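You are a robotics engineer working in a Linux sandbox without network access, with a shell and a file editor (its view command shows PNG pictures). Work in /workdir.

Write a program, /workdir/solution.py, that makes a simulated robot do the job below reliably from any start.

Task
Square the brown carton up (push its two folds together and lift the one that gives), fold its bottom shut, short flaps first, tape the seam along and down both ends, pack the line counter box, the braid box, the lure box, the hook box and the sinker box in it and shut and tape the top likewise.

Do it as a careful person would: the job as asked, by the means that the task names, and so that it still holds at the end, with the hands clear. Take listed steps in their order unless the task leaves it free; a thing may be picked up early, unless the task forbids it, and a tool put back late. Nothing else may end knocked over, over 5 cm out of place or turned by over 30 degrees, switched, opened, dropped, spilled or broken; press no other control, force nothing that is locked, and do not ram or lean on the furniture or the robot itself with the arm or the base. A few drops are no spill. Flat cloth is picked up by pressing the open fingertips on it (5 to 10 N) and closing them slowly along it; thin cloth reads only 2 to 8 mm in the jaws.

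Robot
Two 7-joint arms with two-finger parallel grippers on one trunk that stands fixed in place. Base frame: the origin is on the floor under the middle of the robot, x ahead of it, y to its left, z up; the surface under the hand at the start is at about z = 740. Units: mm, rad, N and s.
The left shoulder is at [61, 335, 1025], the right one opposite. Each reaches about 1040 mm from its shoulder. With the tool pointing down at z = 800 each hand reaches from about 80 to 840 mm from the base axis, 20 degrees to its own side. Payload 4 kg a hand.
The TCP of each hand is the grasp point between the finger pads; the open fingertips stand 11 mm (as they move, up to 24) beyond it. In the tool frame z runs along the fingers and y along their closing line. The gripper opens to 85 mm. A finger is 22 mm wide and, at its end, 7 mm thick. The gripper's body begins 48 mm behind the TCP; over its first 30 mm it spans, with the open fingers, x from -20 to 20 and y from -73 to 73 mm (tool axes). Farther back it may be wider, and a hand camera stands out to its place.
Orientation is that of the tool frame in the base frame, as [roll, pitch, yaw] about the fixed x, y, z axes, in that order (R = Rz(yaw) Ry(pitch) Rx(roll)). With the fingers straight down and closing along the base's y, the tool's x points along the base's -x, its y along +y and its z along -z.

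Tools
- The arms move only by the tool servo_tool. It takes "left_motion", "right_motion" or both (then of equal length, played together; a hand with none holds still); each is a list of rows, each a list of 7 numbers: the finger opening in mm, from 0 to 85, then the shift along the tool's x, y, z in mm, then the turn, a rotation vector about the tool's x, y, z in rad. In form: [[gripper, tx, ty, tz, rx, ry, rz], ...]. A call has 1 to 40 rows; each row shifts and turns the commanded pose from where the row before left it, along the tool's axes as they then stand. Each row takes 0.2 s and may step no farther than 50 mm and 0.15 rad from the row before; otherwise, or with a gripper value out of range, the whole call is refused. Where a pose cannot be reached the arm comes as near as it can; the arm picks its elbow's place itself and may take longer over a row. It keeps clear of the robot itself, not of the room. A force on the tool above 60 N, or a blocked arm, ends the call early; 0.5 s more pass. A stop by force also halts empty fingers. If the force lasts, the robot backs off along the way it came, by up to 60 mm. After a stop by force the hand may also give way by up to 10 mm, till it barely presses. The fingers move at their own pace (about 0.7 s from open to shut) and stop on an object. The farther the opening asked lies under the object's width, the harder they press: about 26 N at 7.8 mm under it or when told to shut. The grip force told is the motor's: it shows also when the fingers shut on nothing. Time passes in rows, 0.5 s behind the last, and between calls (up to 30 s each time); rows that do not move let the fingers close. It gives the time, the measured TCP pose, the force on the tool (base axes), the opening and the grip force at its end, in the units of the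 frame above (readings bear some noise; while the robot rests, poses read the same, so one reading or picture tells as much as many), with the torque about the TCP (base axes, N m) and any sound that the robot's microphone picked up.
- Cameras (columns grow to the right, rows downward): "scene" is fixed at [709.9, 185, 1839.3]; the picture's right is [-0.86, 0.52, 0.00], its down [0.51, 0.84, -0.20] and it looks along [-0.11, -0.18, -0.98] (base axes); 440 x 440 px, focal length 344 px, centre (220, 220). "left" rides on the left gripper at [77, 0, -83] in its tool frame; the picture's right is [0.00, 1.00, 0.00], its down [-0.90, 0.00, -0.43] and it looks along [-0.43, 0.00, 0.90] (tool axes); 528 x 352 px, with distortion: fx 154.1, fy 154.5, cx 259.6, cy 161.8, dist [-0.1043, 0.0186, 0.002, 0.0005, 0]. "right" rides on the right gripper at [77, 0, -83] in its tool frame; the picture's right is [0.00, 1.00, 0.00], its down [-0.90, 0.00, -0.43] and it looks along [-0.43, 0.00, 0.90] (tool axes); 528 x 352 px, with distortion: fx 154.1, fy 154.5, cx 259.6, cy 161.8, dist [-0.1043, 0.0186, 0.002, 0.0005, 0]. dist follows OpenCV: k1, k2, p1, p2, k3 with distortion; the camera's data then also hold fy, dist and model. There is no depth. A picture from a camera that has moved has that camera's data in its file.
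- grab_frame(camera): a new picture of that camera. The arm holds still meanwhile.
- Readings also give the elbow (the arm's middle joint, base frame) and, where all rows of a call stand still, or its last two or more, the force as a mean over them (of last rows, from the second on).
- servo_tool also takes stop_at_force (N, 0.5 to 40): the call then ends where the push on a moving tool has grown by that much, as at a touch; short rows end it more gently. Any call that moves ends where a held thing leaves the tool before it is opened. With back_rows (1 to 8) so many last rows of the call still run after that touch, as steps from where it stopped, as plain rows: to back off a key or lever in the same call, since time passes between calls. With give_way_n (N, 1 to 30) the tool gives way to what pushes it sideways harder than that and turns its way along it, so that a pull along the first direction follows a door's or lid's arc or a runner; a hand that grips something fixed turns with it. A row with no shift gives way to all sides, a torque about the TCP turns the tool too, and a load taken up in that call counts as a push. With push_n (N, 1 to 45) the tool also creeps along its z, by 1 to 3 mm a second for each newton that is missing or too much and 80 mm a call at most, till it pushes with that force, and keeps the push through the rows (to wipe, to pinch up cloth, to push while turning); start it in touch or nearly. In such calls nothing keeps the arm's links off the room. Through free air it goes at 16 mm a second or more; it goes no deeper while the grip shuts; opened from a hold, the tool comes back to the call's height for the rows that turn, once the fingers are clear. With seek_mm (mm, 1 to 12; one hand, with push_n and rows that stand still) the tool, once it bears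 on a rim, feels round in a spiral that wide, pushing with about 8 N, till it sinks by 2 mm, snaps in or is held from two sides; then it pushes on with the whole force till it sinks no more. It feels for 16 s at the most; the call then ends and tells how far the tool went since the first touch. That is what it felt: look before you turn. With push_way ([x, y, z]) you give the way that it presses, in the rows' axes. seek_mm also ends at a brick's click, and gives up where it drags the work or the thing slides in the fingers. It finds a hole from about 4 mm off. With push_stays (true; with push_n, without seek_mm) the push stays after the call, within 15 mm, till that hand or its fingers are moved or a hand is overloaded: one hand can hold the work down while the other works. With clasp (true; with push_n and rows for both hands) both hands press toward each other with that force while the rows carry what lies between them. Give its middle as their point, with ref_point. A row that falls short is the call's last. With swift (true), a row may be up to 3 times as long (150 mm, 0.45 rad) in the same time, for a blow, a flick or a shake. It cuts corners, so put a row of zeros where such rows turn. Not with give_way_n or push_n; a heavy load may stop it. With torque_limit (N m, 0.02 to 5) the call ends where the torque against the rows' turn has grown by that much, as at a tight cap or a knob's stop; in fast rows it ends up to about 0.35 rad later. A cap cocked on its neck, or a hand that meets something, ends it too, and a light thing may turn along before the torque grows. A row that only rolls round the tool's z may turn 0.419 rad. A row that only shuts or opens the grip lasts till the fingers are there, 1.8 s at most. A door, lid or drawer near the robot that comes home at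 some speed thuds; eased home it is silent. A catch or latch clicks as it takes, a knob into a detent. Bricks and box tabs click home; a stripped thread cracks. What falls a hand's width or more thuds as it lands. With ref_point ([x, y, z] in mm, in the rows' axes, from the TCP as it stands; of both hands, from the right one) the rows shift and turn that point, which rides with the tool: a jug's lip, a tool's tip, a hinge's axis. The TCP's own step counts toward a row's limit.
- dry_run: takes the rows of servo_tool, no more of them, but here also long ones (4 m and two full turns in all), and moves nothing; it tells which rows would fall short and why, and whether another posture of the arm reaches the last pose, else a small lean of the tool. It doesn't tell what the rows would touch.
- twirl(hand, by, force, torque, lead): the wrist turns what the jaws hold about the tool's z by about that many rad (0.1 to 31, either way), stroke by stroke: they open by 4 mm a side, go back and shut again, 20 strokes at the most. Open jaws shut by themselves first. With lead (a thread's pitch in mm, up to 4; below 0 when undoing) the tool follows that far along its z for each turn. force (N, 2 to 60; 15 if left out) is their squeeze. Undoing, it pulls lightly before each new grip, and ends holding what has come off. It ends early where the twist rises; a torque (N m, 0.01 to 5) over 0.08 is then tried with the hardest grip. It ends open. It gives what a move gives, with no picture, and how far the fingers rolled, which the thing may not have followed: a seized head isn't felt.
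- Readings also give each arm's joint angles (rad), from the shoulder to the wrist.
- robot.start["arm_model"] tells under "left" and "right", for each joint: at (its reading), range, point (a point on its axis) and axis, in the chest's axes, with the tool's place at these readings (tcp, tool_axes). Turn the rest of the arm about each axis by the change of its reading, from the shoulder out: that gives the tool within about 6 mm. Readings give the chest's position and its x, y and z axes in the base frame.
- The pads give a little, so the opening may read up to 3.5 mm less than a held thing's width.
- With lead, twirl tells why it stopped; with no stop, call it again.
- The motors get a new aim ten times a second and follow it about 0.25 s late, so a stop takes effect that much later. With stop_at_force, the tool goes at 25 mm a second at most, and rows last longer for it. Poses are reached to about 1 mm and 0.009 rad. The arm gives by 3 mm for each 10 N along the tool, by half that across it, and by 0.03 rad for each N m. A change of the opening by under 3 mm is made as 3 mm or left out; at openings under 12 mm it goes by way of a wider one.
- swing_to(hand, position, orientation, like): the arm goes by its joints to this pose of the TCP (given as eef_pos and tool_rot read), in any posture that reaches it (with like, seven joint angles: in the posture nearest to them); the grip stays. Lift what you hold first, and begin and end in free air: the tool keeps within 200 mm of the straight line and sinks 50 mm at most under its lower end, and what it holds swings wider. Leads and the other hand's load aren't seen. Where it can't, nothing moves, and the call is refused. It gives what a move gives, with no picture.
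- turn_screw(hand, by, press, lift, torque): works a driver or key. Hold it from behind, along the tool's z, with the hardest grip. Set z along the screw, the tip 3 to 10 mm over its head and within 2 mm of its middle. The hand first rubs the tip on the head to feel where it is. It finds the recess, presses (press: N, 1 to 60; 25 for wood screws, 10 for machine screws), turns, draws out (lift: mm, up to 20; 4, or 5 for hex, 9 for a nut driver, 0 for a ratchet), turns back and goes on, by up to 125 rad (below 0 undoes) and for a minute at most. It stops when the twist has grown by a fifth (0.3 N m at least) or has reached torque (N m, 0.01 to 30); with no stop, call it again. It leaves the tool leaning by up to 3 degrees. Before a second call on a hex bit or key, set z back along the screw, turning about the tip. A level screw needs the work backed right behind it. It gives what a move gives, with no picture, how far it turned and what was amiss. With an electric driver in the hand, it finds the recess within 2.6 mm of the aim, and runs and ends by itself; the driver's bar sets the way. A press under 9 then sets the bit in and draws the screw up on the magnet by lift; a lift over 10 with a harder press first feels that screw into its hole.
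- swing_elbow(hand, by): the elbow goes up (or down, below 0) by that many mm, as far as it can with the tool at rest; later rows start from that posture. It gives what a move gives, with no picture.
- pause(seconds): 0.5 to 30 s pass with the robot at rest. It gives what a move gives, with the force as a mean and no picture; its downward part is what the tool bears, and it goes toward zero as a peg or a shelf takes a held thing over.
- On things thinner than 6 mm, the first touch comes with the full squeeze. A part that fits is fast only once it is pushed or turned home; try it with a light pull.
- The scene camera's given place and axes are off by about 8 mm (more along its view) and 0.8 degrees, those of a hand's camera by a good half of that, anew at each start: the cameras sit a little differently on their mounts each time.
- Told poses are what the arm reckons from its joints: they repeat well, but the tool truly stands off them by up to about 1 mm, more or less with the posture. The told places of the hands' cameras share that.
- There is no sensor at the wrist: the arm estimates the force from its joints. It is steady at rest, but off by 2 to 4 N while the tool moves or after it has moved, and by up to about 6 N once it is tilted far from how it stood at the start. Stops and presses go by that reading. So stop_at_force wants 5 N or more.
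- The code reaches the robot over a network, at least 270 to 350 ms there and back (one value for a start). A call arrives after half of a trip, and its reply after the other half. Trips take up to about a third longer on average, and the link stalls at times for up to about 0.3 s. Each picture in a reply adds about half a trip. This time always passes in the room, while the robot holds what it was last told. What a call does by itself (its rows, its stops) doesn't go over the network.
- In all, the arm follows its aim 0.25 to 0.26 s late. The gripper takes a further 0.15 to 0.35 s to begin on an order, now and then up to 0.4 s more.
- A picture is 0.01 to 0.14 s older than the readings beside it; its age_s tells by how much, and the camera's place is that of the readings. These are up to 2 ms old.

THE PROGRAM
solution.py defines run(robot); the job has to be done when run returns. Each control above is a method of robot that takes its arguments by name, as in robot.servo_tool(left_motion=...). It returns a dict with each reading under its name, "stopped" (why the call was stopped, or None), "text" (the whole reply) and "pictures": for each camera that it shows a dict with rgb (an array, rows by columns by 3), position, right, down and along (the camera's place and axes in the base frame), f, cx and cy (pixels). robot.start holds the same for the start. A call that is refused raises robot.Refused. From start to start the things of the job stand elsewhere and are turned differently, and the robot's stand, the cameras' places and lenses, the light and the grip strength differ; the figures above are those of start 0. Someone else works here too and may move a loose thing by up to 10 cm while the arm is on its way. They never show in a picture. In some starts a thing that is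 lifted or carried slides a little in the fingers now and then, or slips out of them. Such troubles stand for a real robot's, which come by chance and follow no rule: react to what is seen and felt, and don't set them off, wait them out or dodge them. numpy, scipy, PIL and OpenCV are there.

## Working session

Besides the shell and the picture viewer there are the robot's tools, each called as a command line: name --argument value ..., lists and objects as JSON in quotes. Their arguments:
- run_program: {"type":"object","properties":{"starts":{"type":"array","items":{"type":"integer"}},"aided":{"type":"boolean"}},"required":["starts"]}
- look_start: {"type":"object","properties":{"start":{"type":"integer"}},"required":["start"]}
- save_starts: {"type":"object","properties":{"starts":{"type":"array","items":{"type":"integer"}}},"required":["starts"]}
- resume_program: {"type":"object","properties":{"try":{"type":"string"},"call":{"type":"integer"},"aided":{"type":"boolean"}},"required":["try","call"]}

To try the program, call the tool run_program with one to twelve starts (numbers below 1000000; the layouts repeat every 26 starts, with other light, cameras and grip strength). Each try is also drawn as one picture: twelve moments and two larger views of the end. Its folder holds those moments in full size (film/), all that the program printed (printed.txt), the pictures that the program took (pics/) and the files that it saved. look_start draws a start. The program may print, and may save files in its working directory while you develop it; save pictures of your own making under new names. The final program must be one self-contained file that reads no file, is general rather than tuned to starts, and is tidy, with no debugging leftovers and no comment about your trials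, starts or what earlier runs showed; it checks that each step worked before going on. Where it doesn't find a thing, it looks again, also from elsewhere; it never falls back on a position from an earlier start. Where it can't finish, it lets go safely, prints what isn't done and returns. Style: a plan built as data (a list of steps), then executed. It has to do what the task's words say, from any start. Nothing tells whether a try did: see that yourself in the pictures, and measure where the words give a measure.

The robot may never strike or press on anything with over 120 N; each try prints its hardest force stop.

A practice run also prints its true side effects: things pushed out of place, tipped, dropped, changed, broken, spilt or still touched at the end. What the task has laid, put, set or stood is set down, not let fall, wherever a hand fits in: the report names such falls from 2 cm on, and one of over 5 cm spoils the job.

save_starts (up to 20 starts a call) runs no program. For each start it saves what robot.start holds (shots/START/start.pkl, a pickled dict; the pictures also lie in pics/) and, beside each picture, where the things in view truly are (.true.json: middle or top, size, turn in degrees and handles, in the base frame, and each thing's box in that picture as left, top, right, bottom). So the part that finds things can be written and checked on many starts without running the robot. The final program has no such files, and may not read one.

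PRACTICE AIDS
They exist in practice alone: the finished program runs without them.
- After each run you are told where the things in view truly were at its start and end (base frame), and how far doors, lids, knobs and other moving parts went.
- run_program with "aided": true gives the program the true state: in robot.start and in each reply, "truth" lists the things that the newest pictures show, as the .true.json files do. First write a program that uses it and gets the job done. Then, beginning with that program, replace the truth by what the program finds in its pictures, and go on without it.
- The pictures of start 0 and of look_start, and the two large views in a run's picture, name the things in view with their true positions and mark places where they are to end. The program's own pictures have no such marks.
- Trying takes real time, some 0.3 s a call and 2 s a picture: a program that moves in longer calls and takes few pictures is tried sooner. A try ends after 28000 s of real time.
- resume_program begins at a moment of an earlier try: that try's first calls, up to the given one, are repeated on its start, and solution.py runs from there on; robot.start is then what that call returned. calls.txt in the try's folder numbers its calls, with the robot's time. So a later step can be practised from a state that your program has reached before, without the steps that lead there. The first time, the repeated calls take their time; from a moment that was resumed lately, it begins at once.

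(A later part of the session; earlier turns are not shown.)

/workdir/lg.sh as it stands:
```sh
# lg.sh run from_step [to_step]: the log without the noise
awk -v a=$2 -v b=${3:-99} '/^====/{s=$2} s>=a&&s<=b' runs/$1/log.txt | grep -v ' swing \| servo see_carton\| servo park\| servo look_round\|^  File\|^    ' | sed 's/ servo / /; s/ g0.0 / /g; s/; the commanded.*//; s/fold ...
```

```bash
cd /workdir && ls && wc -l src/* solution.py
```

```text
__pycache__
all.sh
an.py
bak
build.sh
dbg.py
dev
ed.py
fake.py
g1.py
layouts.pkl
lg.sh
lib.py
lk.py
mk.sh
mont.py
old_solution.py
pics
plotl.py
res.py
runs
rv.py
shots
solution.py
src
start0
t_box.py
t_car.py
t_col.py
t_edge.py
t_find.py
t_fl.py
t_flat.py
t_in.py
t_lines.py
t_patch.py
t_round.py
t_see.py
t_spot.py
tools.py
v
v.png
z.py
   138 src/10_geometry.py
   354 src/20_arms.py
   138 src/30_things.py
   299 src/40_sight.py
   264 src/50_job.py
   203 src/60_square.py
   399 src/70_shut.py
   248 src/80_pack.py
    68 src/90_plan.py
  2237 solution.py
  4348 total
```

```bash
cd /workdir && cp -r src bak/src_0102d && ./mk.sh dev && cat mk.sh && cat dev/shim.py && cat src/90_plan.py
```

```text
#!/bin/bash
# mk.sh: final; mk.sh dev [exp.py]: with the shim
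cd /workdir
if [ "$1" = dev ]; then shift
{ cat src/*.py; python3 - <<'P'
import pickle
d=pickle.load(open('/workdir/shots/0/start.pkl','rb'))
print('\nSTART0 =',{k:d[k] for k in ('arm_model','chest position','chest axes')})
P
cat dev/shim.py "$@"; } > solution.py
else cat src/*.py > solution.py; fi
cat src/*.py > lib.py
python3 -m py_compile solution.py

# ================= dev shim
import pickle, base64, time, traceback
np.set_printoptions(precision=1, suppress=True, linewidth=200, sign=' ')
FIRST, LAST, STATE, OVERRIDE = 0, 99, None, False
class Dev: log=None; truth={}; calls=0; pics=0; looks=[]; step=-1; states={}; t=0; worst={}
def LOG(*a): print(*a, file=Dev.log, flush=True)
def I(v): return ' '.join('%.0f' % x for x in np.ravel(v))
class Proxy:
    def __init__(s, r):
        s._r=r; s.Refused=r.Refused; s.start=dict(r.start)
        if 'left_eef_pos' not in s.start: s.start=dict(r.pause(seconds=0.5)); Dev.calls+=1
        for k in START0: s.start.setdefault(k, START0[k])
    def __getattr__(s, n):
        f=getattr(s._r, n)
        def g(**k):
            Dev.calls+=1
            try: r=f(**k)
            except s.Refused as e:
                Dev.calls-=1; LOG(Dev.calls, n, 'REFUSED', str(e)[:60], I(k.get('position',[])), I(100*np.array(k.get('like',[])))); raise
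            if n=='grab_frame':
                r['pictures'][k['camera']]['number']=Dev.pics; Dev.pics+=1
                Dev.truth.update({t['name'].replace('brown carton ',''): t for t in r.get('truth', [])})
            elif n=='dry_run':
                if 'would fall short: row' in r['text']: LOG(Dev.calls,'dry', re.search(r'would fall short: (.{0,70})', r['text']).group(1))
            else:
                Dev.t=r['time_s']; hs=[h for h in HANDS if h+'_motion' in k or k.get('hand')==h] or HANDS
                fr=traceback.extract_stack(); who=[x for x in fr if x.name not in ('g','go','move','grip','travel','glide','swing','wait','stand_by','roll','squeeze')][-1]
                x=[l for l in r['text'].split('\n') if 'heard' in l or 'out of reach' in l]
                LOG(Dev.calls, '%.0fs'%r['time_s'], n[:5], who.name, *['%s %s F %s g%.1f'%(h[0].upper(), I(r[h+'_eef_pos']), I(r[h+'_force']), r[h+'_grip_width'])+(' q[%s]'%I(100*np.array(r[h+'_joint angles']))) for h in hs], ('LIKE '+I(100*(np.array(r[k['hand']+'_joint angles'])-k['like']))+' elbow %.0f'%Dev.job.arms.chain[k['hand']].forward(k['like'])[1][3,2]) if n=='swing_to' and np.abs(np.array(r[k['hand']+'_joint angles'])-k['like']).max()>0.25 else '', ('STOP %d '%len(k.get(hs[0]+'_motion',[]))+r['stopped'][:60]) if r['stopped'] else '', *[l[:110] for l in x])
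            return r
        return g
def model_points(al):
    a = np.radians(al); w = vec(-np.cos(a), 0, np.sin(a)); o = vec(np.sin(a), 0, np.cos(a)); P = {}
    for nm, c, h in (('front', vec(110, 0, -2), 51), ('back', vec(110, 0, 2) + 150 * w, 51), ('right', 75 * w - 2 * o, 47), ('left', vec(220, 0, 0) + 75 * w + 2 * o, 47)):
        P[nm + ' bottom flap'] = c + h * Y; P[nm + ' top flap'] = c - h * Y
    P['right wall'] = vec(0, 0, 0); P['back wall'] = 150 * w; P['left wall'] = 150 * w + 220 * X
    return P, w
def true_carton(c):
    t=Dev.truth; al=[t[k]['now'] if k!='back wall' else 180-t[k]['now'] for k in t if k.endswith('wall')]
    al=al[0] if al else getattr(Dev,'al',90); Dev.al=al
    P,w=model_points(al); ks=[k for k in P if k in t]
    if len(ks)<3: return None
    A,B=np.array([P[k] for k in ks]),np.array([t[k]['pivot'] for k in ks])
    u,sv,vt=np.linalg.svd((B-B.mean(0)).T@(A-A.mean(0))); R=u@np.diag([1,1,np.linalg.det(u@vt)])@vt
    if sv[1]<500: return None
    F=pose(B.mean(0)-R@A.mean(0),R); s=c.state.copy()
    if c.lying:
        M=F@pose((35,0,0)); s[[0,1,3,6]]=M[0,3],M[1,3],yaw_of(M),al
        return s, np.degrees(np.arccos(min(1,R[2,2])))
    K=F@pose(P['left wall']/2); x=K[:3,0]*np.sign(K[:3,0]@c.place()[:3,0]); W=upright(*K[:3,3],np.degrees(np.arctan2(x[1],x[0])))
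    d=W[:3,:3].T@R@w; d*=np.sign(d[1]); s[:7]=*W[:3,3],yaw_of(W),0,0,np.degrees(np.arctan2(d[1],d[0]))
    for k in ks:
        if k.endswith('flap'):
            p=apply(inverse(W),t[k]['pivot']); side=(0 if p[0]>0 else 2) if abs(p[0])>90 else (1 if p[1]>0 else 3)
            s[(7 if p[2]>0 else 11)+side]=t[k]['now']
    return s, np.degrees(np.arccos(min(1,abs(R[2,1]))))
def snapshot(job): return pickle.dumps({k:(v.__dict__ if isinstance(v,Thing) else {n:b.__dict__ for n,b in v.items()} if k=='boxes' else [b.name for b in v] if k=='packed' else {h:b.name for h,b in v.items()} if k=='held' else v) for k,v in job.__dict__.items() if k not in ('robot','arms')})
def restore(job, data):
    d=pickle.loads(data); job.carton.__dict__.update(d.pop('carton')); job.gun.__dict__.update(d.pop('gun'))
    for n,b in d.pop('boxes').items(): job.boxes[n].__dict__.update({k:v for k,v in b.items() if k!='paint'})
    all_={t.name:t for t in (job.carton,job.gun,*job.boxes.values())}
    job.packed=[all_[n] for n in d.pop('packed')]; job.held={h:all_[n] for h,n in d.pop('held').items()}; job.__dict__.update(d)
_take,_sc,_sight,_glimpse,_inside=Job.take,Job.sight_carton,Job.sight,Job.glimpse,see_inside
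def take(job,*cameras,**kw):
    Dev.truth={}; n=Dev.pics; V=_take(job,*cameras,**kw); arms=job.arms.body('left')+job.arms.body('right')
    for i,v in enumerate(V): v.meta=(v.camera,n+i,arms)
    Dev.looks.append(dict(kind='take',step=Dev.step,views=[v.meta for v in V],job=snapshot(job),truth=dict(Dev.truth),gain=kw.get('gain',1))); Dev.last=V
    return V
def sight_carton(job,views,unknown):
    c=job.carton; rec=Dev.looks[-1]; rec.update(kind='carton',unknown=unknown); t0=time.process_time(); ok=_sc(job,views,unknown); t=true_carton(c)
    msg='  SEE carton #%d %s %.0fs a%.2f  %s | %s'%(len(Dev.looks)-1,'' if ok else 'FAIL',time.process_time()-t0,agreement(c,views)[0],I(c.state[[0,1,3]]),I(c.state[6:11]))
    if t:
        rec['true']=t[0]; e=c.state-t[0]; e[:2]=e[:2]@turn(Z,c.state[3])[:2,:2]; big=max(np.abs(e[:2]).max()/5,abs(e[3])/2.5,abs(e[6])/5,np.abs(e[7:11]).max()/9)
        msg+=' err %s | %s tilt %.0f %s'%(e[[0,1,3]],I(e[6:11]),t[1],'BAD' if big>1 else '')
        if OVERRIDE and (big>1 or not ok): c.state[:]=t[0]; ok=True; print('bad carton look',len(Dev.looks)-1,'step',Dev.step)
    LOG(msg); return ok
def thing_error(b):
    t=Dev.truth.get(b.name,Dev.truth.get('red '+b.name))
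    if t and isinstance(b,Gun): return np.r_[(apply(b.place(),[(-125,-30,0)])[0]-t['handles'][0])@b.place()[:3,:3],(b.state[3]-t['yaw']+180)%360-180,t['tilt']]
    if not t or not isinstance(b,Box): return None
    M=b.place(); return np.r_[(M[:3,3]-t['centre'])@M[:3,:3],(yaw_of(M)-t['yaw']+90)%180-90,t.get('tilt',0)]
def sight(job,thing,views):
    Dev.looks[-1].update(kind='thing',name=thing.name); t0=time.process_time(); ok=_sight(job,thing,views); e=thing_error(thing)
    LOG('  SEE %s #%d %s %.0fs a%s %s'%(thing.name+(' att%d'%thing.attitude if thing.fallen or thing.attitude else ''),len(Dev.looks)-1,'' if ok else 'FAIL',time.process_time()-t0,I(100*np.array(agreement(thing,views,job.things(thing,*job.packed)))),thing.state[[0,1,3]]),'' if e is None else 'err %s'%e)
    if OVERRIDE and e is not None and (not ok or np.abs(e[[0,1,3]]).max()>5):
        t=Dev.truth[thing.name]; thing.put(upright(*t['centre'],t['yaw'])); ok=True; print('bad box look',len(Dev.looks)-1)
    return ok
def glimpse(job,hand):
    r=_glimpse(job,hand); th=job.held[hand]; Dev.looks[-1].update(kind='held',hand=hand); t=Dev.truth.get(th.name)
    LOG('  SEE held #%d'%(len(Dev.looks)-1),th.name,r,I(100*np.array(agreement(th,Dev.last))),t and apply(inverse(job.arms.pose(hand)@job.grasp[hand]),t['centre']))
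    return r
def see_inside(job,box,hand):
    r=_inside(job,box,hand); Dev.looks[-1].update(kind='inside',name=box.name); e=thing_error(box)
    LOG('  SEE inside #%d'%(len(Dev.looks)-1),box.name,r,I(100*np.array(agreement(box,Dev.last,job.carton.blocks()))),'at',I(apply(inverse(job.carton.middle()),box.place()[:3,3])),'%.0f'%((box.state[3]-job.carton.state[3]+90)%180-90),'err',e)
    return r
Job.take,Job.sight_carton,Job.sight,Job.glimpse=take,sight_carton,sight,glimpse
def after_step(job):
    if Dev.step==0:
        Dev.truth={k:v for l in Dev.looks for k,v in l['truth'].items()}; t=true_carton(job.carton)
        LOG('  mounts',*[np.round(m,1) for m in job.mounts.values()]); LOG('  gun',job.gun.state[[0,1,3]])
        if t: LOG('  flat err',(job.carton.state-t[0])[[0,1,3]],*[(b.name[:2],None if thing_error(b) is None else thing_error(b)[[0,1,3]]) for b in job.boxes.values()])
def extra(job): pass
def logged(step):
    def f(*a):
        try: return step(*a)
        except Exception as e: LOG('  TROUBLE',repr(e),[x.name for x in traceback.extract_tb(e.__traceback__)]); raise
    return f
def run(robot):
    Dev.log=open('log.txt','w'); job=Job(Proxy(robot)); Dev.job=job
    if STATE:
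        st=pickle.loads(base64.b64decode(STATE)); restore(job,st['job']); job.arms.opening=st['opening']; job.arms.aim=st['aim']; job.arms.load=st['load']; job.first_glimpse=getattr(job,'first_glimpse',{}); Dev.calls+=st['calls']
        job.arms.chain={h:Chain(st['model'],h) for h in HANDS}; model=st['model']
    else: model={k:job.robot.start[k] for k in START0}
    try:
        for Dev.step,(name,step,*details) in list(enumerate(PLAN))[FIRST:LAST+1]:
            LOG('==== %d %s'%(Dev.step,name))
            if not carry_out(job,name,logged(step),*details): raise Trouble('not done')
            after_step(job)
            Dev.states[Dev.step+1]=dict(job=snapshot(job),opening=dict(job.arms.opening),aim=dict(job.arms.aim),load=dict(job.arms.load),calls=Dev.calls,model=model)
        extra(job); print('done',Dev.step)
    except Exception as e:
        print('FAILED step',Dev.step,repr(e)[:200]); LOG(traceback.format_exc())
    pickle.dump(dict(looks=Dev.looks,states=Dev.states),open('dev.pkl','wb'))


# ---------------------------------------------------------------- the plan

# A box's slot is its x in the carton and its row: -1 is the far one, 1 the near one.
PLAN = [
    ('look round', look_round),
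    ('slide the flat carton to a free place', slide_flat),
    ('bring the tape gun within reach', draw_gun_near),
    ('square the carton up', square_up),
    ('stand the carton bottom up', stand_up),
    ('fold the short flaps of the bottom', fold_short_flaps),
    ('fold the long flaps of the bottom', fold_long_flaps),
    ('tape the bottom', tape_seam),
    ('turn the carton over', turn_over),
    ('pack the line counter box', pack, 'line counter box', (-48, -1)),
    ('pack the braid box', pack, 'braid box', (48, -1)),
    ('pack the lure box', pack, 'lure box', (-38, 1)),
    ('pack the hook box', pack, 'hook box', (60, 1)),
    ('pack the sinker box', pack, 'sinker box', (-2, 1)),
    ('fold the short flaps of the top', fold_short_flaps),
    ('fold the long flaps of the top', fold_long_flaps),
    ('tape the top', tape_seam),
    ('push the tape gun back to its place', push_gun_home),
    ('take the hands away', clear_hands),
]


def withdraw(job):
    """Set down what is held, draw the hands back and see how the carton stands, as far as all that can be done."""
    arms = job.arms
    for hand in HANDS:
        with contextlib.suppress(Trouble, job.robot.Refused):
            if job.held.get(hand) is job.gun:
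                lay_gun_down(job)
        with contextlib.suppress(Trouble, job.robot.Refused):
            if hand in job.held:
                arms.go(**{hand: raised(arms.aim[hand], TABLE - arms.aim[hand][2, 3])}, speed=25, guard=8)
        with contextlib.suppress(Trouble, job.robot.Refused):
            if hand in job.held:
                job.held[hand].fallen = True
                job.let_go(hand, min(arms.width(hand) + 10, 85), job.under(hand, job.held[hand].state[2]))
            arms.go(**{hand: arms.aim[hand] @ pose((0, 0, -80))}, speed=25, guard=15)
            job.park(hand)
    if job.gun_home is not None:
        with contextlib.suppress(Trouble, job.robot.Refused):
            job.see_carton(job.carton.any_shape(), HANDS)


def carry_out(job, name, step, *details):
    """Do one step of the plan, if need be afresh; False if it cannot be done."""
    for _ in range(TRIES):
        try:
            step(job, *details)
            return True
        except (Trouble, job.robot.Refused) as trouble:
            print('Could not %s: %s.' % (name, trouble))
            withdraw(job)
    return False


def run(robot):
    job = Job(robot)
    for number, entry in enumerate(PLAN):
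        if not carry_out(job, *entry):
            print('Not done: %s.' % '; '.join(name for name, *_ in PLAN[number:]))
            return
    print('The carton is packed and taped.')
```

run_program --starts '[110,117,142,108]' --aided true

```text
start 110: the program ran to its end; ended at 1303 s after 595 calls; force stops 0; side effects: none; picture: runs/052_start110/film.png
truly, at the start (base frame, mm): line counter box middle [597.0, -161.0, 760.0], turned -59.0 degrees; brown carton inside top [650.0, 355.0, 818.0], turned -140.0 degrees; braid box middle [507.0, -26.0, 758.0], turned -80.0 degrees; lure box middle [681.0, -64.0, 754.0], turned 34.0 degrees; hook box middle [422.0, 21.0, 752.0], turned 32.0 degrees; sinker box middle [345.0, 71.0, 754.0], turned 42.0 degrees; brown carton back bottom flap middle [506.0, 293.0, 751.0], turned to 0.0 degrees (shut 90.0, open 0.0); brown carton front bottom flap middle [622.0, 389.0, 742.0], turned to 0.0 degrees (shut 90.0, open 0.0); brown carton right bottom flap middle [482.0, 267.0, 744.0], turned to -0.0 degrees (shut 90.0, open 0.0); brown carton left bottom flap middle [651.0, 408.0, 748.0], turned to 0.0 degrees (shut 90.0, open 0.0); brown carton back wall middle [563.0, 225.0, 751.0], turned to 178.0 degrees (shut 90.0, open 0.0); brown carton back top flap middle [620.0, 156.0, 751.0], turned to 0.0 degrees (shut 90.0, open 0.0); brown carton right wall middle [536.0, 202.0, 744.0], turned to 2.0 degrees (shut 90.0, open 0.0); brown carton left wall middle [705.0, 343.0, 748.0], turned to 2.0 degrees (shut 90.0, open 0.0); brown carton front top flap middle [735.0, 252.0, 742.0], turned to 0.0 degrees (shut 90.0, open 0.0); brown carton left top flap middle [760.0, 278.0, 748.0], turned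 to 0.0 degrees (shut 90.0, open 0.0)
truly, at the end (base frame, mm): brown carton middle [712.0, 166.0, 792.0], turned -77.0 degrees; brown carton left wall middle [613.0, 255.0, 792.0], turned to 87.5 degrees (shut 90.0, open 0.0); brown carton left top flap middle [623.0, 218.0, 839.0], turned to 90.0 degrees (shut 90.0, open 0.0)
truly, parts that move: brown carton back bottom flap turns from 90 (shut) to 0 (open) degrees: 0 at the start, -2.4 to 90.2 on the way, 90 at the end; brown carton front bottom flap turns from 90 (shut) to 0 (open) degrees: 0 at the start, 0 to 90.3 on the way, 90 at the end; brown carton right bottom flap turns from 90 (shut) to 0 (open) degrees: -0 at the start, -0 to 133.1 on the way, 89.7 at the end; brown carton left bottom flap turns from 90 (shut) to 0 (open) degrees: 0 at the start, 0 to 133.1 on the way, 89.7 at the end; brown carton back wall turns from 90 (shut) to 0 (open) degrees: 178 at the start, 45 to 178 on the way, 92.5 at the end; brown carton back top flap turns from 90 (shut) to 0 (open) degrees: 0 at the start, -1.9 to 90.3 on the way, 90.2 at the end; brown carton right wall turns from 90 (shut) to 0 (open) degrees: 2 at the start, 2 to 92.8 on the way, 87.5 at the end; brown carton left wall turns from 90 (shut) to 0 (open) degrees: 2 at the start, 2 to 135 on the way, 87.5 at the end
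done 18

start 117: the program ran to its end; ended at 889 s after 422 calls; force stops 0; side effects: none; picture: runs/052_start117/film.png
truly, at the start (base frame, mm): line counter box middle [637.0, -292.0, 760.0], turned 44.0 degrees; brown carton inside top [637.0, 128.0, 818.0], turned -119.0 degrees; braid box middle [755.0, -131.0, 758.0], turned 39.0 degrees; lure box middle [425.0, -132.0, 754.0], turned -124.0 degrees; hook box middle [379.0, -34.0, 752.0], turned -73.0 degrees; sinker box middle [548.0, -195.0, 754.0], turned 27.0 degrees; brown carton left bottom flap middle [619.0, 178.0, 748.0], turned to 0.0 degrees (shut 90.0, open 0.0); brown carton front bottom flap middle [598.0, 149.0, 742.0], turned to 0.0 degrees (shut 90.0, open 0.0); brown carton back wall middle [603.0, -25.0, 751.0], turned to 178.0 degrees (shut 90.0, open 0.0); brown carton back bottom flap middle [525.0, 18.0, 751.0], turned to 0.0 degrees (shut 90.0, open 0.0); brown carton back top flap middle [681.0, -68.0, 751.0], turned to 0.0 degrees (shut 90.0, open 0.0); brown carton left wall middle [693.0, 137.0, 748.0], turned to 2.0 degrees (shut 90.0, open 0.0); brown carton left top flap middle [767.0, 96.0, 748.0], turned to 0.0 degrees (shut 90.0, open 0.0); brown carton front top flap middle [754.0, 63.0, 742.0], turned to 0.0 degrees (shut 90.0, open 0.0)
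truly, at the end (base frame, mm): brown carton middle [504.0, 37.0, 866.0], turned -94.0 degrees; line counter box middle [637.0, -292.0, 760.0], turned 44.0 degrees; brown carton inside top [581.0, 32.0, 911.0], turned -94.0 degrees; braid box middle [755.0, -131.0, 758.0], turned 39.0 degrees; lure box middle [425.0, -132.0, 754.0], turned -124.0 degrees; hook box middle [379.0, -34.0, 752.0], turned -73.0 degrees; sinker box middle [548.0, -195.0, 754.0], turned 27.0 degrees; brown carton right bottom flap middle [577.0, -44.0, 913.0], turned to 90.0 degrees (shut 90.0, open 0.0); brown carton left bottom flap middle [585.0, 103.0, 913.0], turned to 90.0 degrees (shut 90.0, open 0.0); brown carton right wall middle [573.0, -82.0, 866.0], turned to 88.0 degrees (shut 90.0, open 0.0); brown carton left wall middle [588.0, 141.0, 866.0], turned to 88.0 degrees (shut 90.0, open 0.0); brown carton front bottom flap middle [542.0, 35.0, 917.0], turned to 89.9 degrees (shut 90.0, open 0.0); brown carton right top flap middle [573.0, -82.0, 782.0], turned to -0.0 degrees (shut 90.0, open 0.0); brown carton back bottom flap middle [619.0, 25.0, 917.0], turned to 90.3 degrees (shut 90.0, open 0.0); brown carton left top flap middle [588.0, 141.0, 782.0], turned to 0.0 degrees (shut 90.0, open 0.0); brown carton back wall middle [657.0, 22.0, 866.0], turned to 92.0 degrees (shut 90.0, open 0.0)
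truly, parts that move: brown carton left bottom flap turns from 90 (shut) to 0 (open) degrees: 0 at the start, 0 to 135.7 on the way, 90 at the end; brown carton front bottom flap turns from 90 (shut) to 0 (open) degrees: 0 at the start, 0 to 90.5 on the way, 89.9 at the end; brown carton back wall turns from 90 (shut) to 0 (open) degrees: 178 at the start, 45 to 178 on the way, 92 at the end; brown carton back bottom flap turns from 90 (shut) to 0 (open) degrees: 0 at the start, -2.7 to 90.3 on the way, 90.3 at the end; brown carton back top flap turns from 90 (shut) to 0 (open) degrees: 0 at the start, -0.8 to 3.5 on the way, -0.8 at the end; brown carton left wall turns from 90 (shut) to 0 (open) degrees: 2 at the start, 2 to 135 on the way, 88 at the end; brown carton left top flap turns from 90 (shut) to 0 (open) degrees: 0 at the start, 0 to 0 on the way, 0 at the end; brown carton front top flap turns from 90 (shut) to 0 (open) degrees: 0 at the start, -0.6 to 3.6 on the way, 0.7 at the end
Could not tape the bottom: the left arm finds no way to [ 581. -160. 1097.].
Could not tape the bottom: the flaps cannot be held shut.
Could not tape the bottom: the flaps cannot be held shut.
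FAILED step 7 Trouble('not done')

start 142: the program ran to its end; ended at 1256 s after 554 calls; force stops 0; side effects: none; picture: runs/052_start142/film.png
truly, at the start (base frame, mm): line counter box middle [668.0, -205.0, 760.0], turned 123.0 degrees; brown carton inside top [708.0, 104.0, 818.0], turned -150.0 degrees; braid box middle [583.0, -278.0, 758.0], turned 70.0 degrees; lure box middle [453.0, -133.0, 754.0], turned -123.0 degrees; hook box middle [741.0, -150.0, 752.0], turned 149.0 degrees; sinker box middle [419.0, -22.0, 754.0], turned -137.0 degrees; brown carton back bottom flap middle [556.0, 68.0, 751.0], turned to 0.0 degrees (shut 90.0, open 0.0); brown carton front bottom flap middle [686.0, 143.0, 742.0], turned to 0.0 degrees (shut 90.0, open 0.0); brown carton back wall middle [600.0, -9.0, 751.0], turned to 178.0 degrees (shut 90.0, open 0.0); brown carton left bottom flap middle [719.0, 157.0, 748.0], turned to 0.0 degrees (shut 90.0, open 0.0); brown carton left wall middle [761.0, 83.0, 748.0], turned to 2.0 degrees (shut 90.0, open 0.0); brown carton back top flap middle [644.0, -86.0, 751.0], turned to 0.0 degrees (shut 90.0, open 0.0); brown carton front top flap middle [775.0, -11.0, 742.0], turned to 0.0 degrees (shut 90.0, open 0.0); brown carton left top flap middle [803.0, 9.0, 748.0], turned to 0.0 degrees (shut 90.0, open 0.0)
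truly, at the end (base frame, mm): brown carton middle [703.0, 72.0, 792.0], turned -92.0 degrees
truly, parts that move: brown carton back bottom flap turns from 90 (shut) to 0 (open) degrees: 0 at the start, -2.5 to 90.3 on the way, 90 at the end; brown carton front bottom flap turns from 90 (shut) to 0 (open) degrees: 0 at the start, 0 to 90.3 on the way, 90 at the end; brown carton back wall turns from 90 (shut) to 0 (open) degrees: 178 at the start, 45 to 178 on the way, 92.5 at the end; brown carton left bottom flap turns from 90 (shut) to 0 (open) degrees: 0 at the start, 0 to 131 on the way, 89.7 at the end; brown carton left wall turns from 90 (shut) to 0 (open) degrees: 2 at the start, 2 to 135 on the way, 87.5 at the end; brown carton back top flap turns from 90 (shut) to 0 (open) degrees: 0 at the start, -3.2 to 90.6 on the way, 90.2 at the end; brown carton front top flap turns from 90 (shut) to 0 (open) degrees: 0 at the start, 0 to 90.3 on the way, 90.3 at the end; brown carton left top flap turns from 90 (shut) to 0 (open) degrees: 0 at the start, 0 to 125.9 on the way, 90 at the end
done 18

start 108: the program ran to its end; ended at 1258 s after 568 calls; force stops 0; side effects: none; picture: runs/052_start108/film.png
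truly, at the start (base frame, mm): line counter box middle [513.0, -251.0, 760.0], turned 64.0 degrees; brown carton inside top [619.0, 230.0, 818.0], turned -135.0 degrees; braid box middle [497.0, -80.0, 758.0], turned -42.0 degrees; lure box middle [428.0, -128.0, 754.0], turned 106.0 degrees; hook box middle [606.0, -115.0, 752.0], turned -115.0 degrees; sinker box middle [336.0, 93.0, 754.0], turned 129.0 degrees; brown carton left bottom flap middle [615.0, 283.0, 748.0], turned to 0.0 degrees (shut 90.0, open 0.0); brown carton front bottom flap middle [588.0, 261.0, 742.0], turned to 0.0 degrees (shut 90.0, open 0.0); brown carton left wall middle [675.0, 223.0, 748.0], turned to 2.0 degrees (shut 90.0, open 0.0); brown carton back top flap middle [607.0, 29.0, 751.0], turned to 0.0 degrees (shut 90.0, open 0.0); brown carton back bottom flap middle [482.0, 155.0, 751.0], turned to 0.0 degrees (shut 90.0, open 0.0); brown carton back wall middle [545.0, 92.0, 751.0], turned to 178.0 degrees (shut 90.0, open 0.0); brown carton left top flap middle [735.0, 163.0, 748.0], turned to 0.0 degrees (shut 90.0, open 0.0); brown carton front top flap middle [713.0, 135.0, 742.0], turned to 0.0 degrees (shut 90.0, open 0.0); carton leaflet middle [834.0, -226.0, 825.0], turned -135.0 degrees
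truly, at the end (base frame, mm): brown carton middle [702.0, 126.0, 792.0], turned -81.0 degrees; brown carton left wall middle [609.0, 222.0, 792.0], turned to 87.6 degrees (shut 90.0, open 0.0); brown carton left top flap middle [617.0, 184.0, 839.0], turned to 90.0 degrees (shut 90.0, open 0.0)
truly, parts that move: brown carton left bottom flap turns from 90 (shut) to 0 (open) degrees: 0 at the start, 0 to 130.9 on the way, 89.7 at the end; brown carton front bottom flap turns from 90 (shut) to 0 (open) degrees: 0 at the start, 0 to 90.3 on the way, 90 at the end; brown carton left wall turns from 90 (shut) to 0 (open) degrees: 2 at the start, 2 to 135 on the way, 87.6 at the end; brown carton back top flap turns from 90 (shut) to 0 (open) degrees: 0 at the start, -4 to 90.6 on the way, 90.2 at the end; brown carton back bottom flap turns from 90 (shut) to 0 (open) degrees: 0 at the start, -2.6 to 90.3 on the way, 89.7 at the end; brown carton back wall turns from 90 (shut) to 0 (open) degrees: 178 at the start, 45 to 178 on the way, 92.4 at the end; brown carton left top flap turns from 90 (shut) to 0 (open) degrees: 0 at the start, 0 to 127.2 on the way, 90 at the end; brown carton front top flap turns from 90 (shut) to 0 (open) degrees: 0 at the start, 0 to 90.3 on the way, 90.3 at the end
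done 18
```

```bash
cd /workdir && bash lg.sh 052_start117 7 | cut -c1-220 | tail -60; python an.py 052 | grep -v "^8| SEE carton\|overbend.*left the tool" | cut -c1-200 | head -70
```

```text
267 dry row 1, 2, 3, 4, 5, 6, 7, 8, 9, 10 (row 1: the arm would meet the other
268 dry row 1, 2, 3, 4, 5, 6, 7, 8, 9, 10 (row 1: the arm would meet the other
268 swing_to REFUSED it found no way there; nothing moved 818 -163 1399 34 82 -70 76 -88 -21 -50
268 swing_to REFUSED it found no way there; nothing moved 581 -160 1097 69 71 -60 97 97 122 196
268 swing_to REFUSED it found no way there; nothing moved 581 -160 1097 93 65 -2 99 54 107 214
268 swing_to REFUSED it found no way there; nothing moved 581 -160 1187 77 72 -57 63 91 144 217
268 swing_to REFUSED it found no way there; nothing moved 581 -160 1187 93 68 -5 65 51 135 229
269 dry row 1, 2, 3, 4, 5, 6, 7, 8, 9, 10 (row 1: the arm would meet the other
  TROUBLE NoWay('the left arm finds no way to [ 581. -160. 1097.]') ['f', 'tape_seam', 'with_gun', '<lambda>', 'run_tape', 'travel']
271 652s lay_gun_down L 869 72 926 F 0 -2 -4 g22.0  
  SEE held #38 tape gun [-2.8 -2.6  1.3 -2.   0.1 -0.9] 75 10 None
273 657s lay_gun_down L 951 21 775 F -1 -1 -4 g22.0  
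274 660s lay_gun_down L 955 20 775 F -2 0 -2 g22.0  
275 663s let_go L 955 20 775 F -2 -2 1 g60.4  
276 665s lay_gun_down L 882 63 843 F -1 -1 1 g60.4  
  SEE tape gun #39  0s a65 37 [1054.1   -3.8  -31.2] err [ 7.   1.2  0.  -0.2  0. ]
279 671s withdraw L 828 96 893 F -0 -1 0 g60.8  
282 680s withdraw R 520 76 947 F -4 -2 -3  
  SEE carton #40  8s a0.52  579 29 86 | 88 75 47 79 62 err [-0.1 -1.2  0. ] | 0 -15 -43 -11 -28 tilt 0 BAD
  SEE carton #41  3s a0.49  580 29 86 | 88 69 47 73 65 err [-0.1 -1.4 -0. ] | 0 -21 -43 -17 -25 tilt 0 BAD
298 717s hold_flaps R 577 69 1010 F -4 -2 -2  
299 720s hold_flaps R 578 69 934 F -2 -3 9  
  SEE carton #42  3s a0.53  581 29 86 | 88 81 46 84 89 err [-0.2 -1.5  0. ] | 0 -9 -44 -6 -2 tilt 0 BAD
303 727s hold_flaps R 577 70 1010 F -3 -3 -2  
  SEE carton #43  3s a0.55  580 29 86 | 88 78 47 84 42 err [ 0.  -1.  -0.1] | 0 -12 -43 -6 -48 tilt 0 BAD
310 734s hold_flaps R 590 69 1015 F -3 -2 -1  
311 737s hold_flaps R 590 68 935 F -3 -3 6  
  SEE carton #44  3s a0.52  582 29 86 | 89 81 46 83 89 err [-0.8 -1.3 -0.1] | 1 -9 -44 -7 -1 tilt 0 BAD
315 744s hold_flaps R 589 68 1015 F -2 -1 -4  
  SEE carton #45  3s a0.55  581 29 86 | 88 75 47 75 42 err [-0.3 -1.2 -0.1] | 0 -15 -43 -15 -49 tilt 0 BAD
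322 752s hold_flaps R 590 68 1015 F -3 -2 -4  
323 755s hold_flaps R 591 69 935 F -3 -1 6  
  SEE carton #46  3s a0.55  582 29 86 | 89 87 46 84 89 err [-0.5 -1.2 -0.1] | 1 -3 -43 -6 -1 tilt 0 BAD
327 762s hold_flaps R 590 68 1016 F -3 -2 -3  
  TROUBLE Trouble('the flaps cannot be held shut') ['f', 'tape_seam', 'hold_flaps']
328 766s withdraw L 431 378 1140 F -1 -0 1 g60.8  
331 773s withdraw R 512 74 1034 F -4 -3 -4  
  SEE carton #47  8s a0.50  582 29 86 | 88 75 47 81 64 err [ 0.  -1.3  0.1] | -0 -15 -43 -9 -26 tilt 0 BAD
  SEE carton #48  3s a0.50  582 29 86 | 88 72 47 80 65 err [-0.2 -1.2  0.1] | -0 -18 -43 -10 -26 tilt 0 BAD
353 822s hold_flaps R 579 70 1009 F -2 -0 -3  
354 825s hold_flaps R 579 69 935 F -3 -5 6  
  SEE carton #49  3s a0.53  583 29 86 | 88 81 46 85 89 err [-0.7 -1.3  0.1] | 0 -9 -44 -5 -1 tilt 0 BAD
358 832s hold_flaps R 579 69 1010 F -1 -4 -3  
  SEE carton #50  3s a0.53  582 29 86 | 88 77 47 75 41 err [-0.4 -1.3 -0.2] | 0 -13 -43 -15 -49 tilt 0 BAD
365 840s hold_flaps R 591 69 1015 F -2 -3 -2  
366 843s hold_flaps R 592 68 934 F -5 -3 8  
  SEE carton #51  3s a0.54  583 29 86 | 88 79 46 84 89 err [-0.2 -1.1  0.1] | 0 -11 -44 -6 -1 tilt 0 BAD
370 850s hold_flaps R 590 69 1015 F -1 -1 -2  
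  SEE carton #52  3s a0.56  582 29 86 | 88 79 47 77 42 err [ 0.  -1.3 -0.1] | 0 -11 -43 -13 -48 tilt 0 BAD
377 857s hold_flaps R 590 68 1015 F -1 -1 -2  
378 860s hold_flaps R 591 68 935 F -6 -5 8  
  SEE carton #53  3s a0.54  583 29 86 | 88 81 46 84 89 err [-0.5 -1.3 -0.1] | 0 -9 -44 -6 -1 tilt 0 BAD
382 868s hold_flaps R 590 69 1015 F -4 -2 -3  
  TROUBLE Trouble('the flaps cannot be held shut') ['f', 'tape_seam', 'hold_flaps']
383 872s withdraw L 433 378 1140 F -0 -1 -0 g60.8  
386 878s withdraw R 512 75 1034 F -3 -2 -3  
  SEE carton #54  8s a0.50  582 30 86 | 88 75 47 81 65 err [ 0.1 -1.   0.2] | 0 -15 -43 -9 -26 tilt 0 BAD
Traceback (most recent call last):
<run_path>.Trouble: not done

## 052_start108 done 18
  secs 0:60 1:0 2:0 3:141 4:51 5:56 6:107 7:128 8:58 9:77 10:71 11:51 12:55 13:42 14:55 15:97 16:196 17:0 18:13 refused {}
16| 490 1106s take_gun L 835 262 827 F 1 0 -1  STOP 23 row 12 (left hand): the held thing left the tool;
## 052_start110 done 18
  secs 0:56 1:64 2:24 3:111 4:48 5:56 6:108 7:129 8:59 9:100 10:80 11:53 12:48 13:42 14:66 15:110 16:135 17:0 18:13 refused {}
3| 70 164s pop_open L 718 373 791 F 21 16 2 g50.8 R 421 123 776 F -20 -20 2 g50.4
## 052_start117 FAILED step 7 Trouble('not done')
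  secs 0:42 1:56 2:23 3:110 4:46 5:56 6:109 7:446 refused {4: 1, 7: 42}
2| SEE tape gun #8  0s a62 30 [1094.4  -20.8  309.5] err [ 6.4  0.8  0.  -0.5  0. ]
2| SEE tape gun #9  0s a61 33 [1053.1   -0.2  -30.6] err [ 6.5  1.2  0.  -0.6  0. ]
7| SEE tape gun #25  0s a65 38 [1054.1   -1.2  -30.7] err [ 7.9  1.   0.  -0.7  0. ]
7| SEE tape gun #31  0s a65 36 [1052.6   -3.9  -31.3] err [ 7.5  1.4  0.  -0.3  0. ]
7| SEE tape gun #36  0s a63 35 [1052.5   -3.7  -31.2] err [ 7.4  1.4  0.  -0.2  0. ]
7| SEE tape gun #39  0s a65 37 [1054.1   -3.8  -31.2] err [ 7.   1.2  0.  -0.2  0. ]
## 052_start142 done 18
  secs 0:43 1:56 2:0 3:112 4:46 5:56 6:117 7:132 8:62 9:93 10:86 11:47 12:60 13:54 14:51 15:98 16:130 17:0 18:13 refused {}
3| 56 121s pop_open L 767 233 789 F 20 18 0 g50.4 R 496 -45 776 F -18 -16 2 g49.7
7| SEE tape gun #23  0s a68 46 [ 1025.7   119.9   314.6] err [ 6.2 -1.1  0.  -0.4  0. ]
7| SEE tape gun #29  0s a68 42 [1025.5  118.4  -45.9] err [ 5.4 -1.2  0.  -0.9  0. ]
10| SEE inside #55 braid box True 51 53 at 56 -50 -26 1 err [ 5.2  2.1  0.5  1.4  0. ]
13| SEE sinker box #73 FAIL 1s a66 7 [418.7 -21.3  43.1] err [ 0.2  0.7  0.   0.1  0. ]
16| SEE tape gun #90  0s a70 44 [1025.7  118.3  -45.8] err [ 5.7 -1.3  0.  -0.8  0. ]
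16| SEE tape gun #96  0s a68 46 [1023.8  118.9  -45.9] err [ 5.4 -0.6  0.  -0.9  0. ]
```

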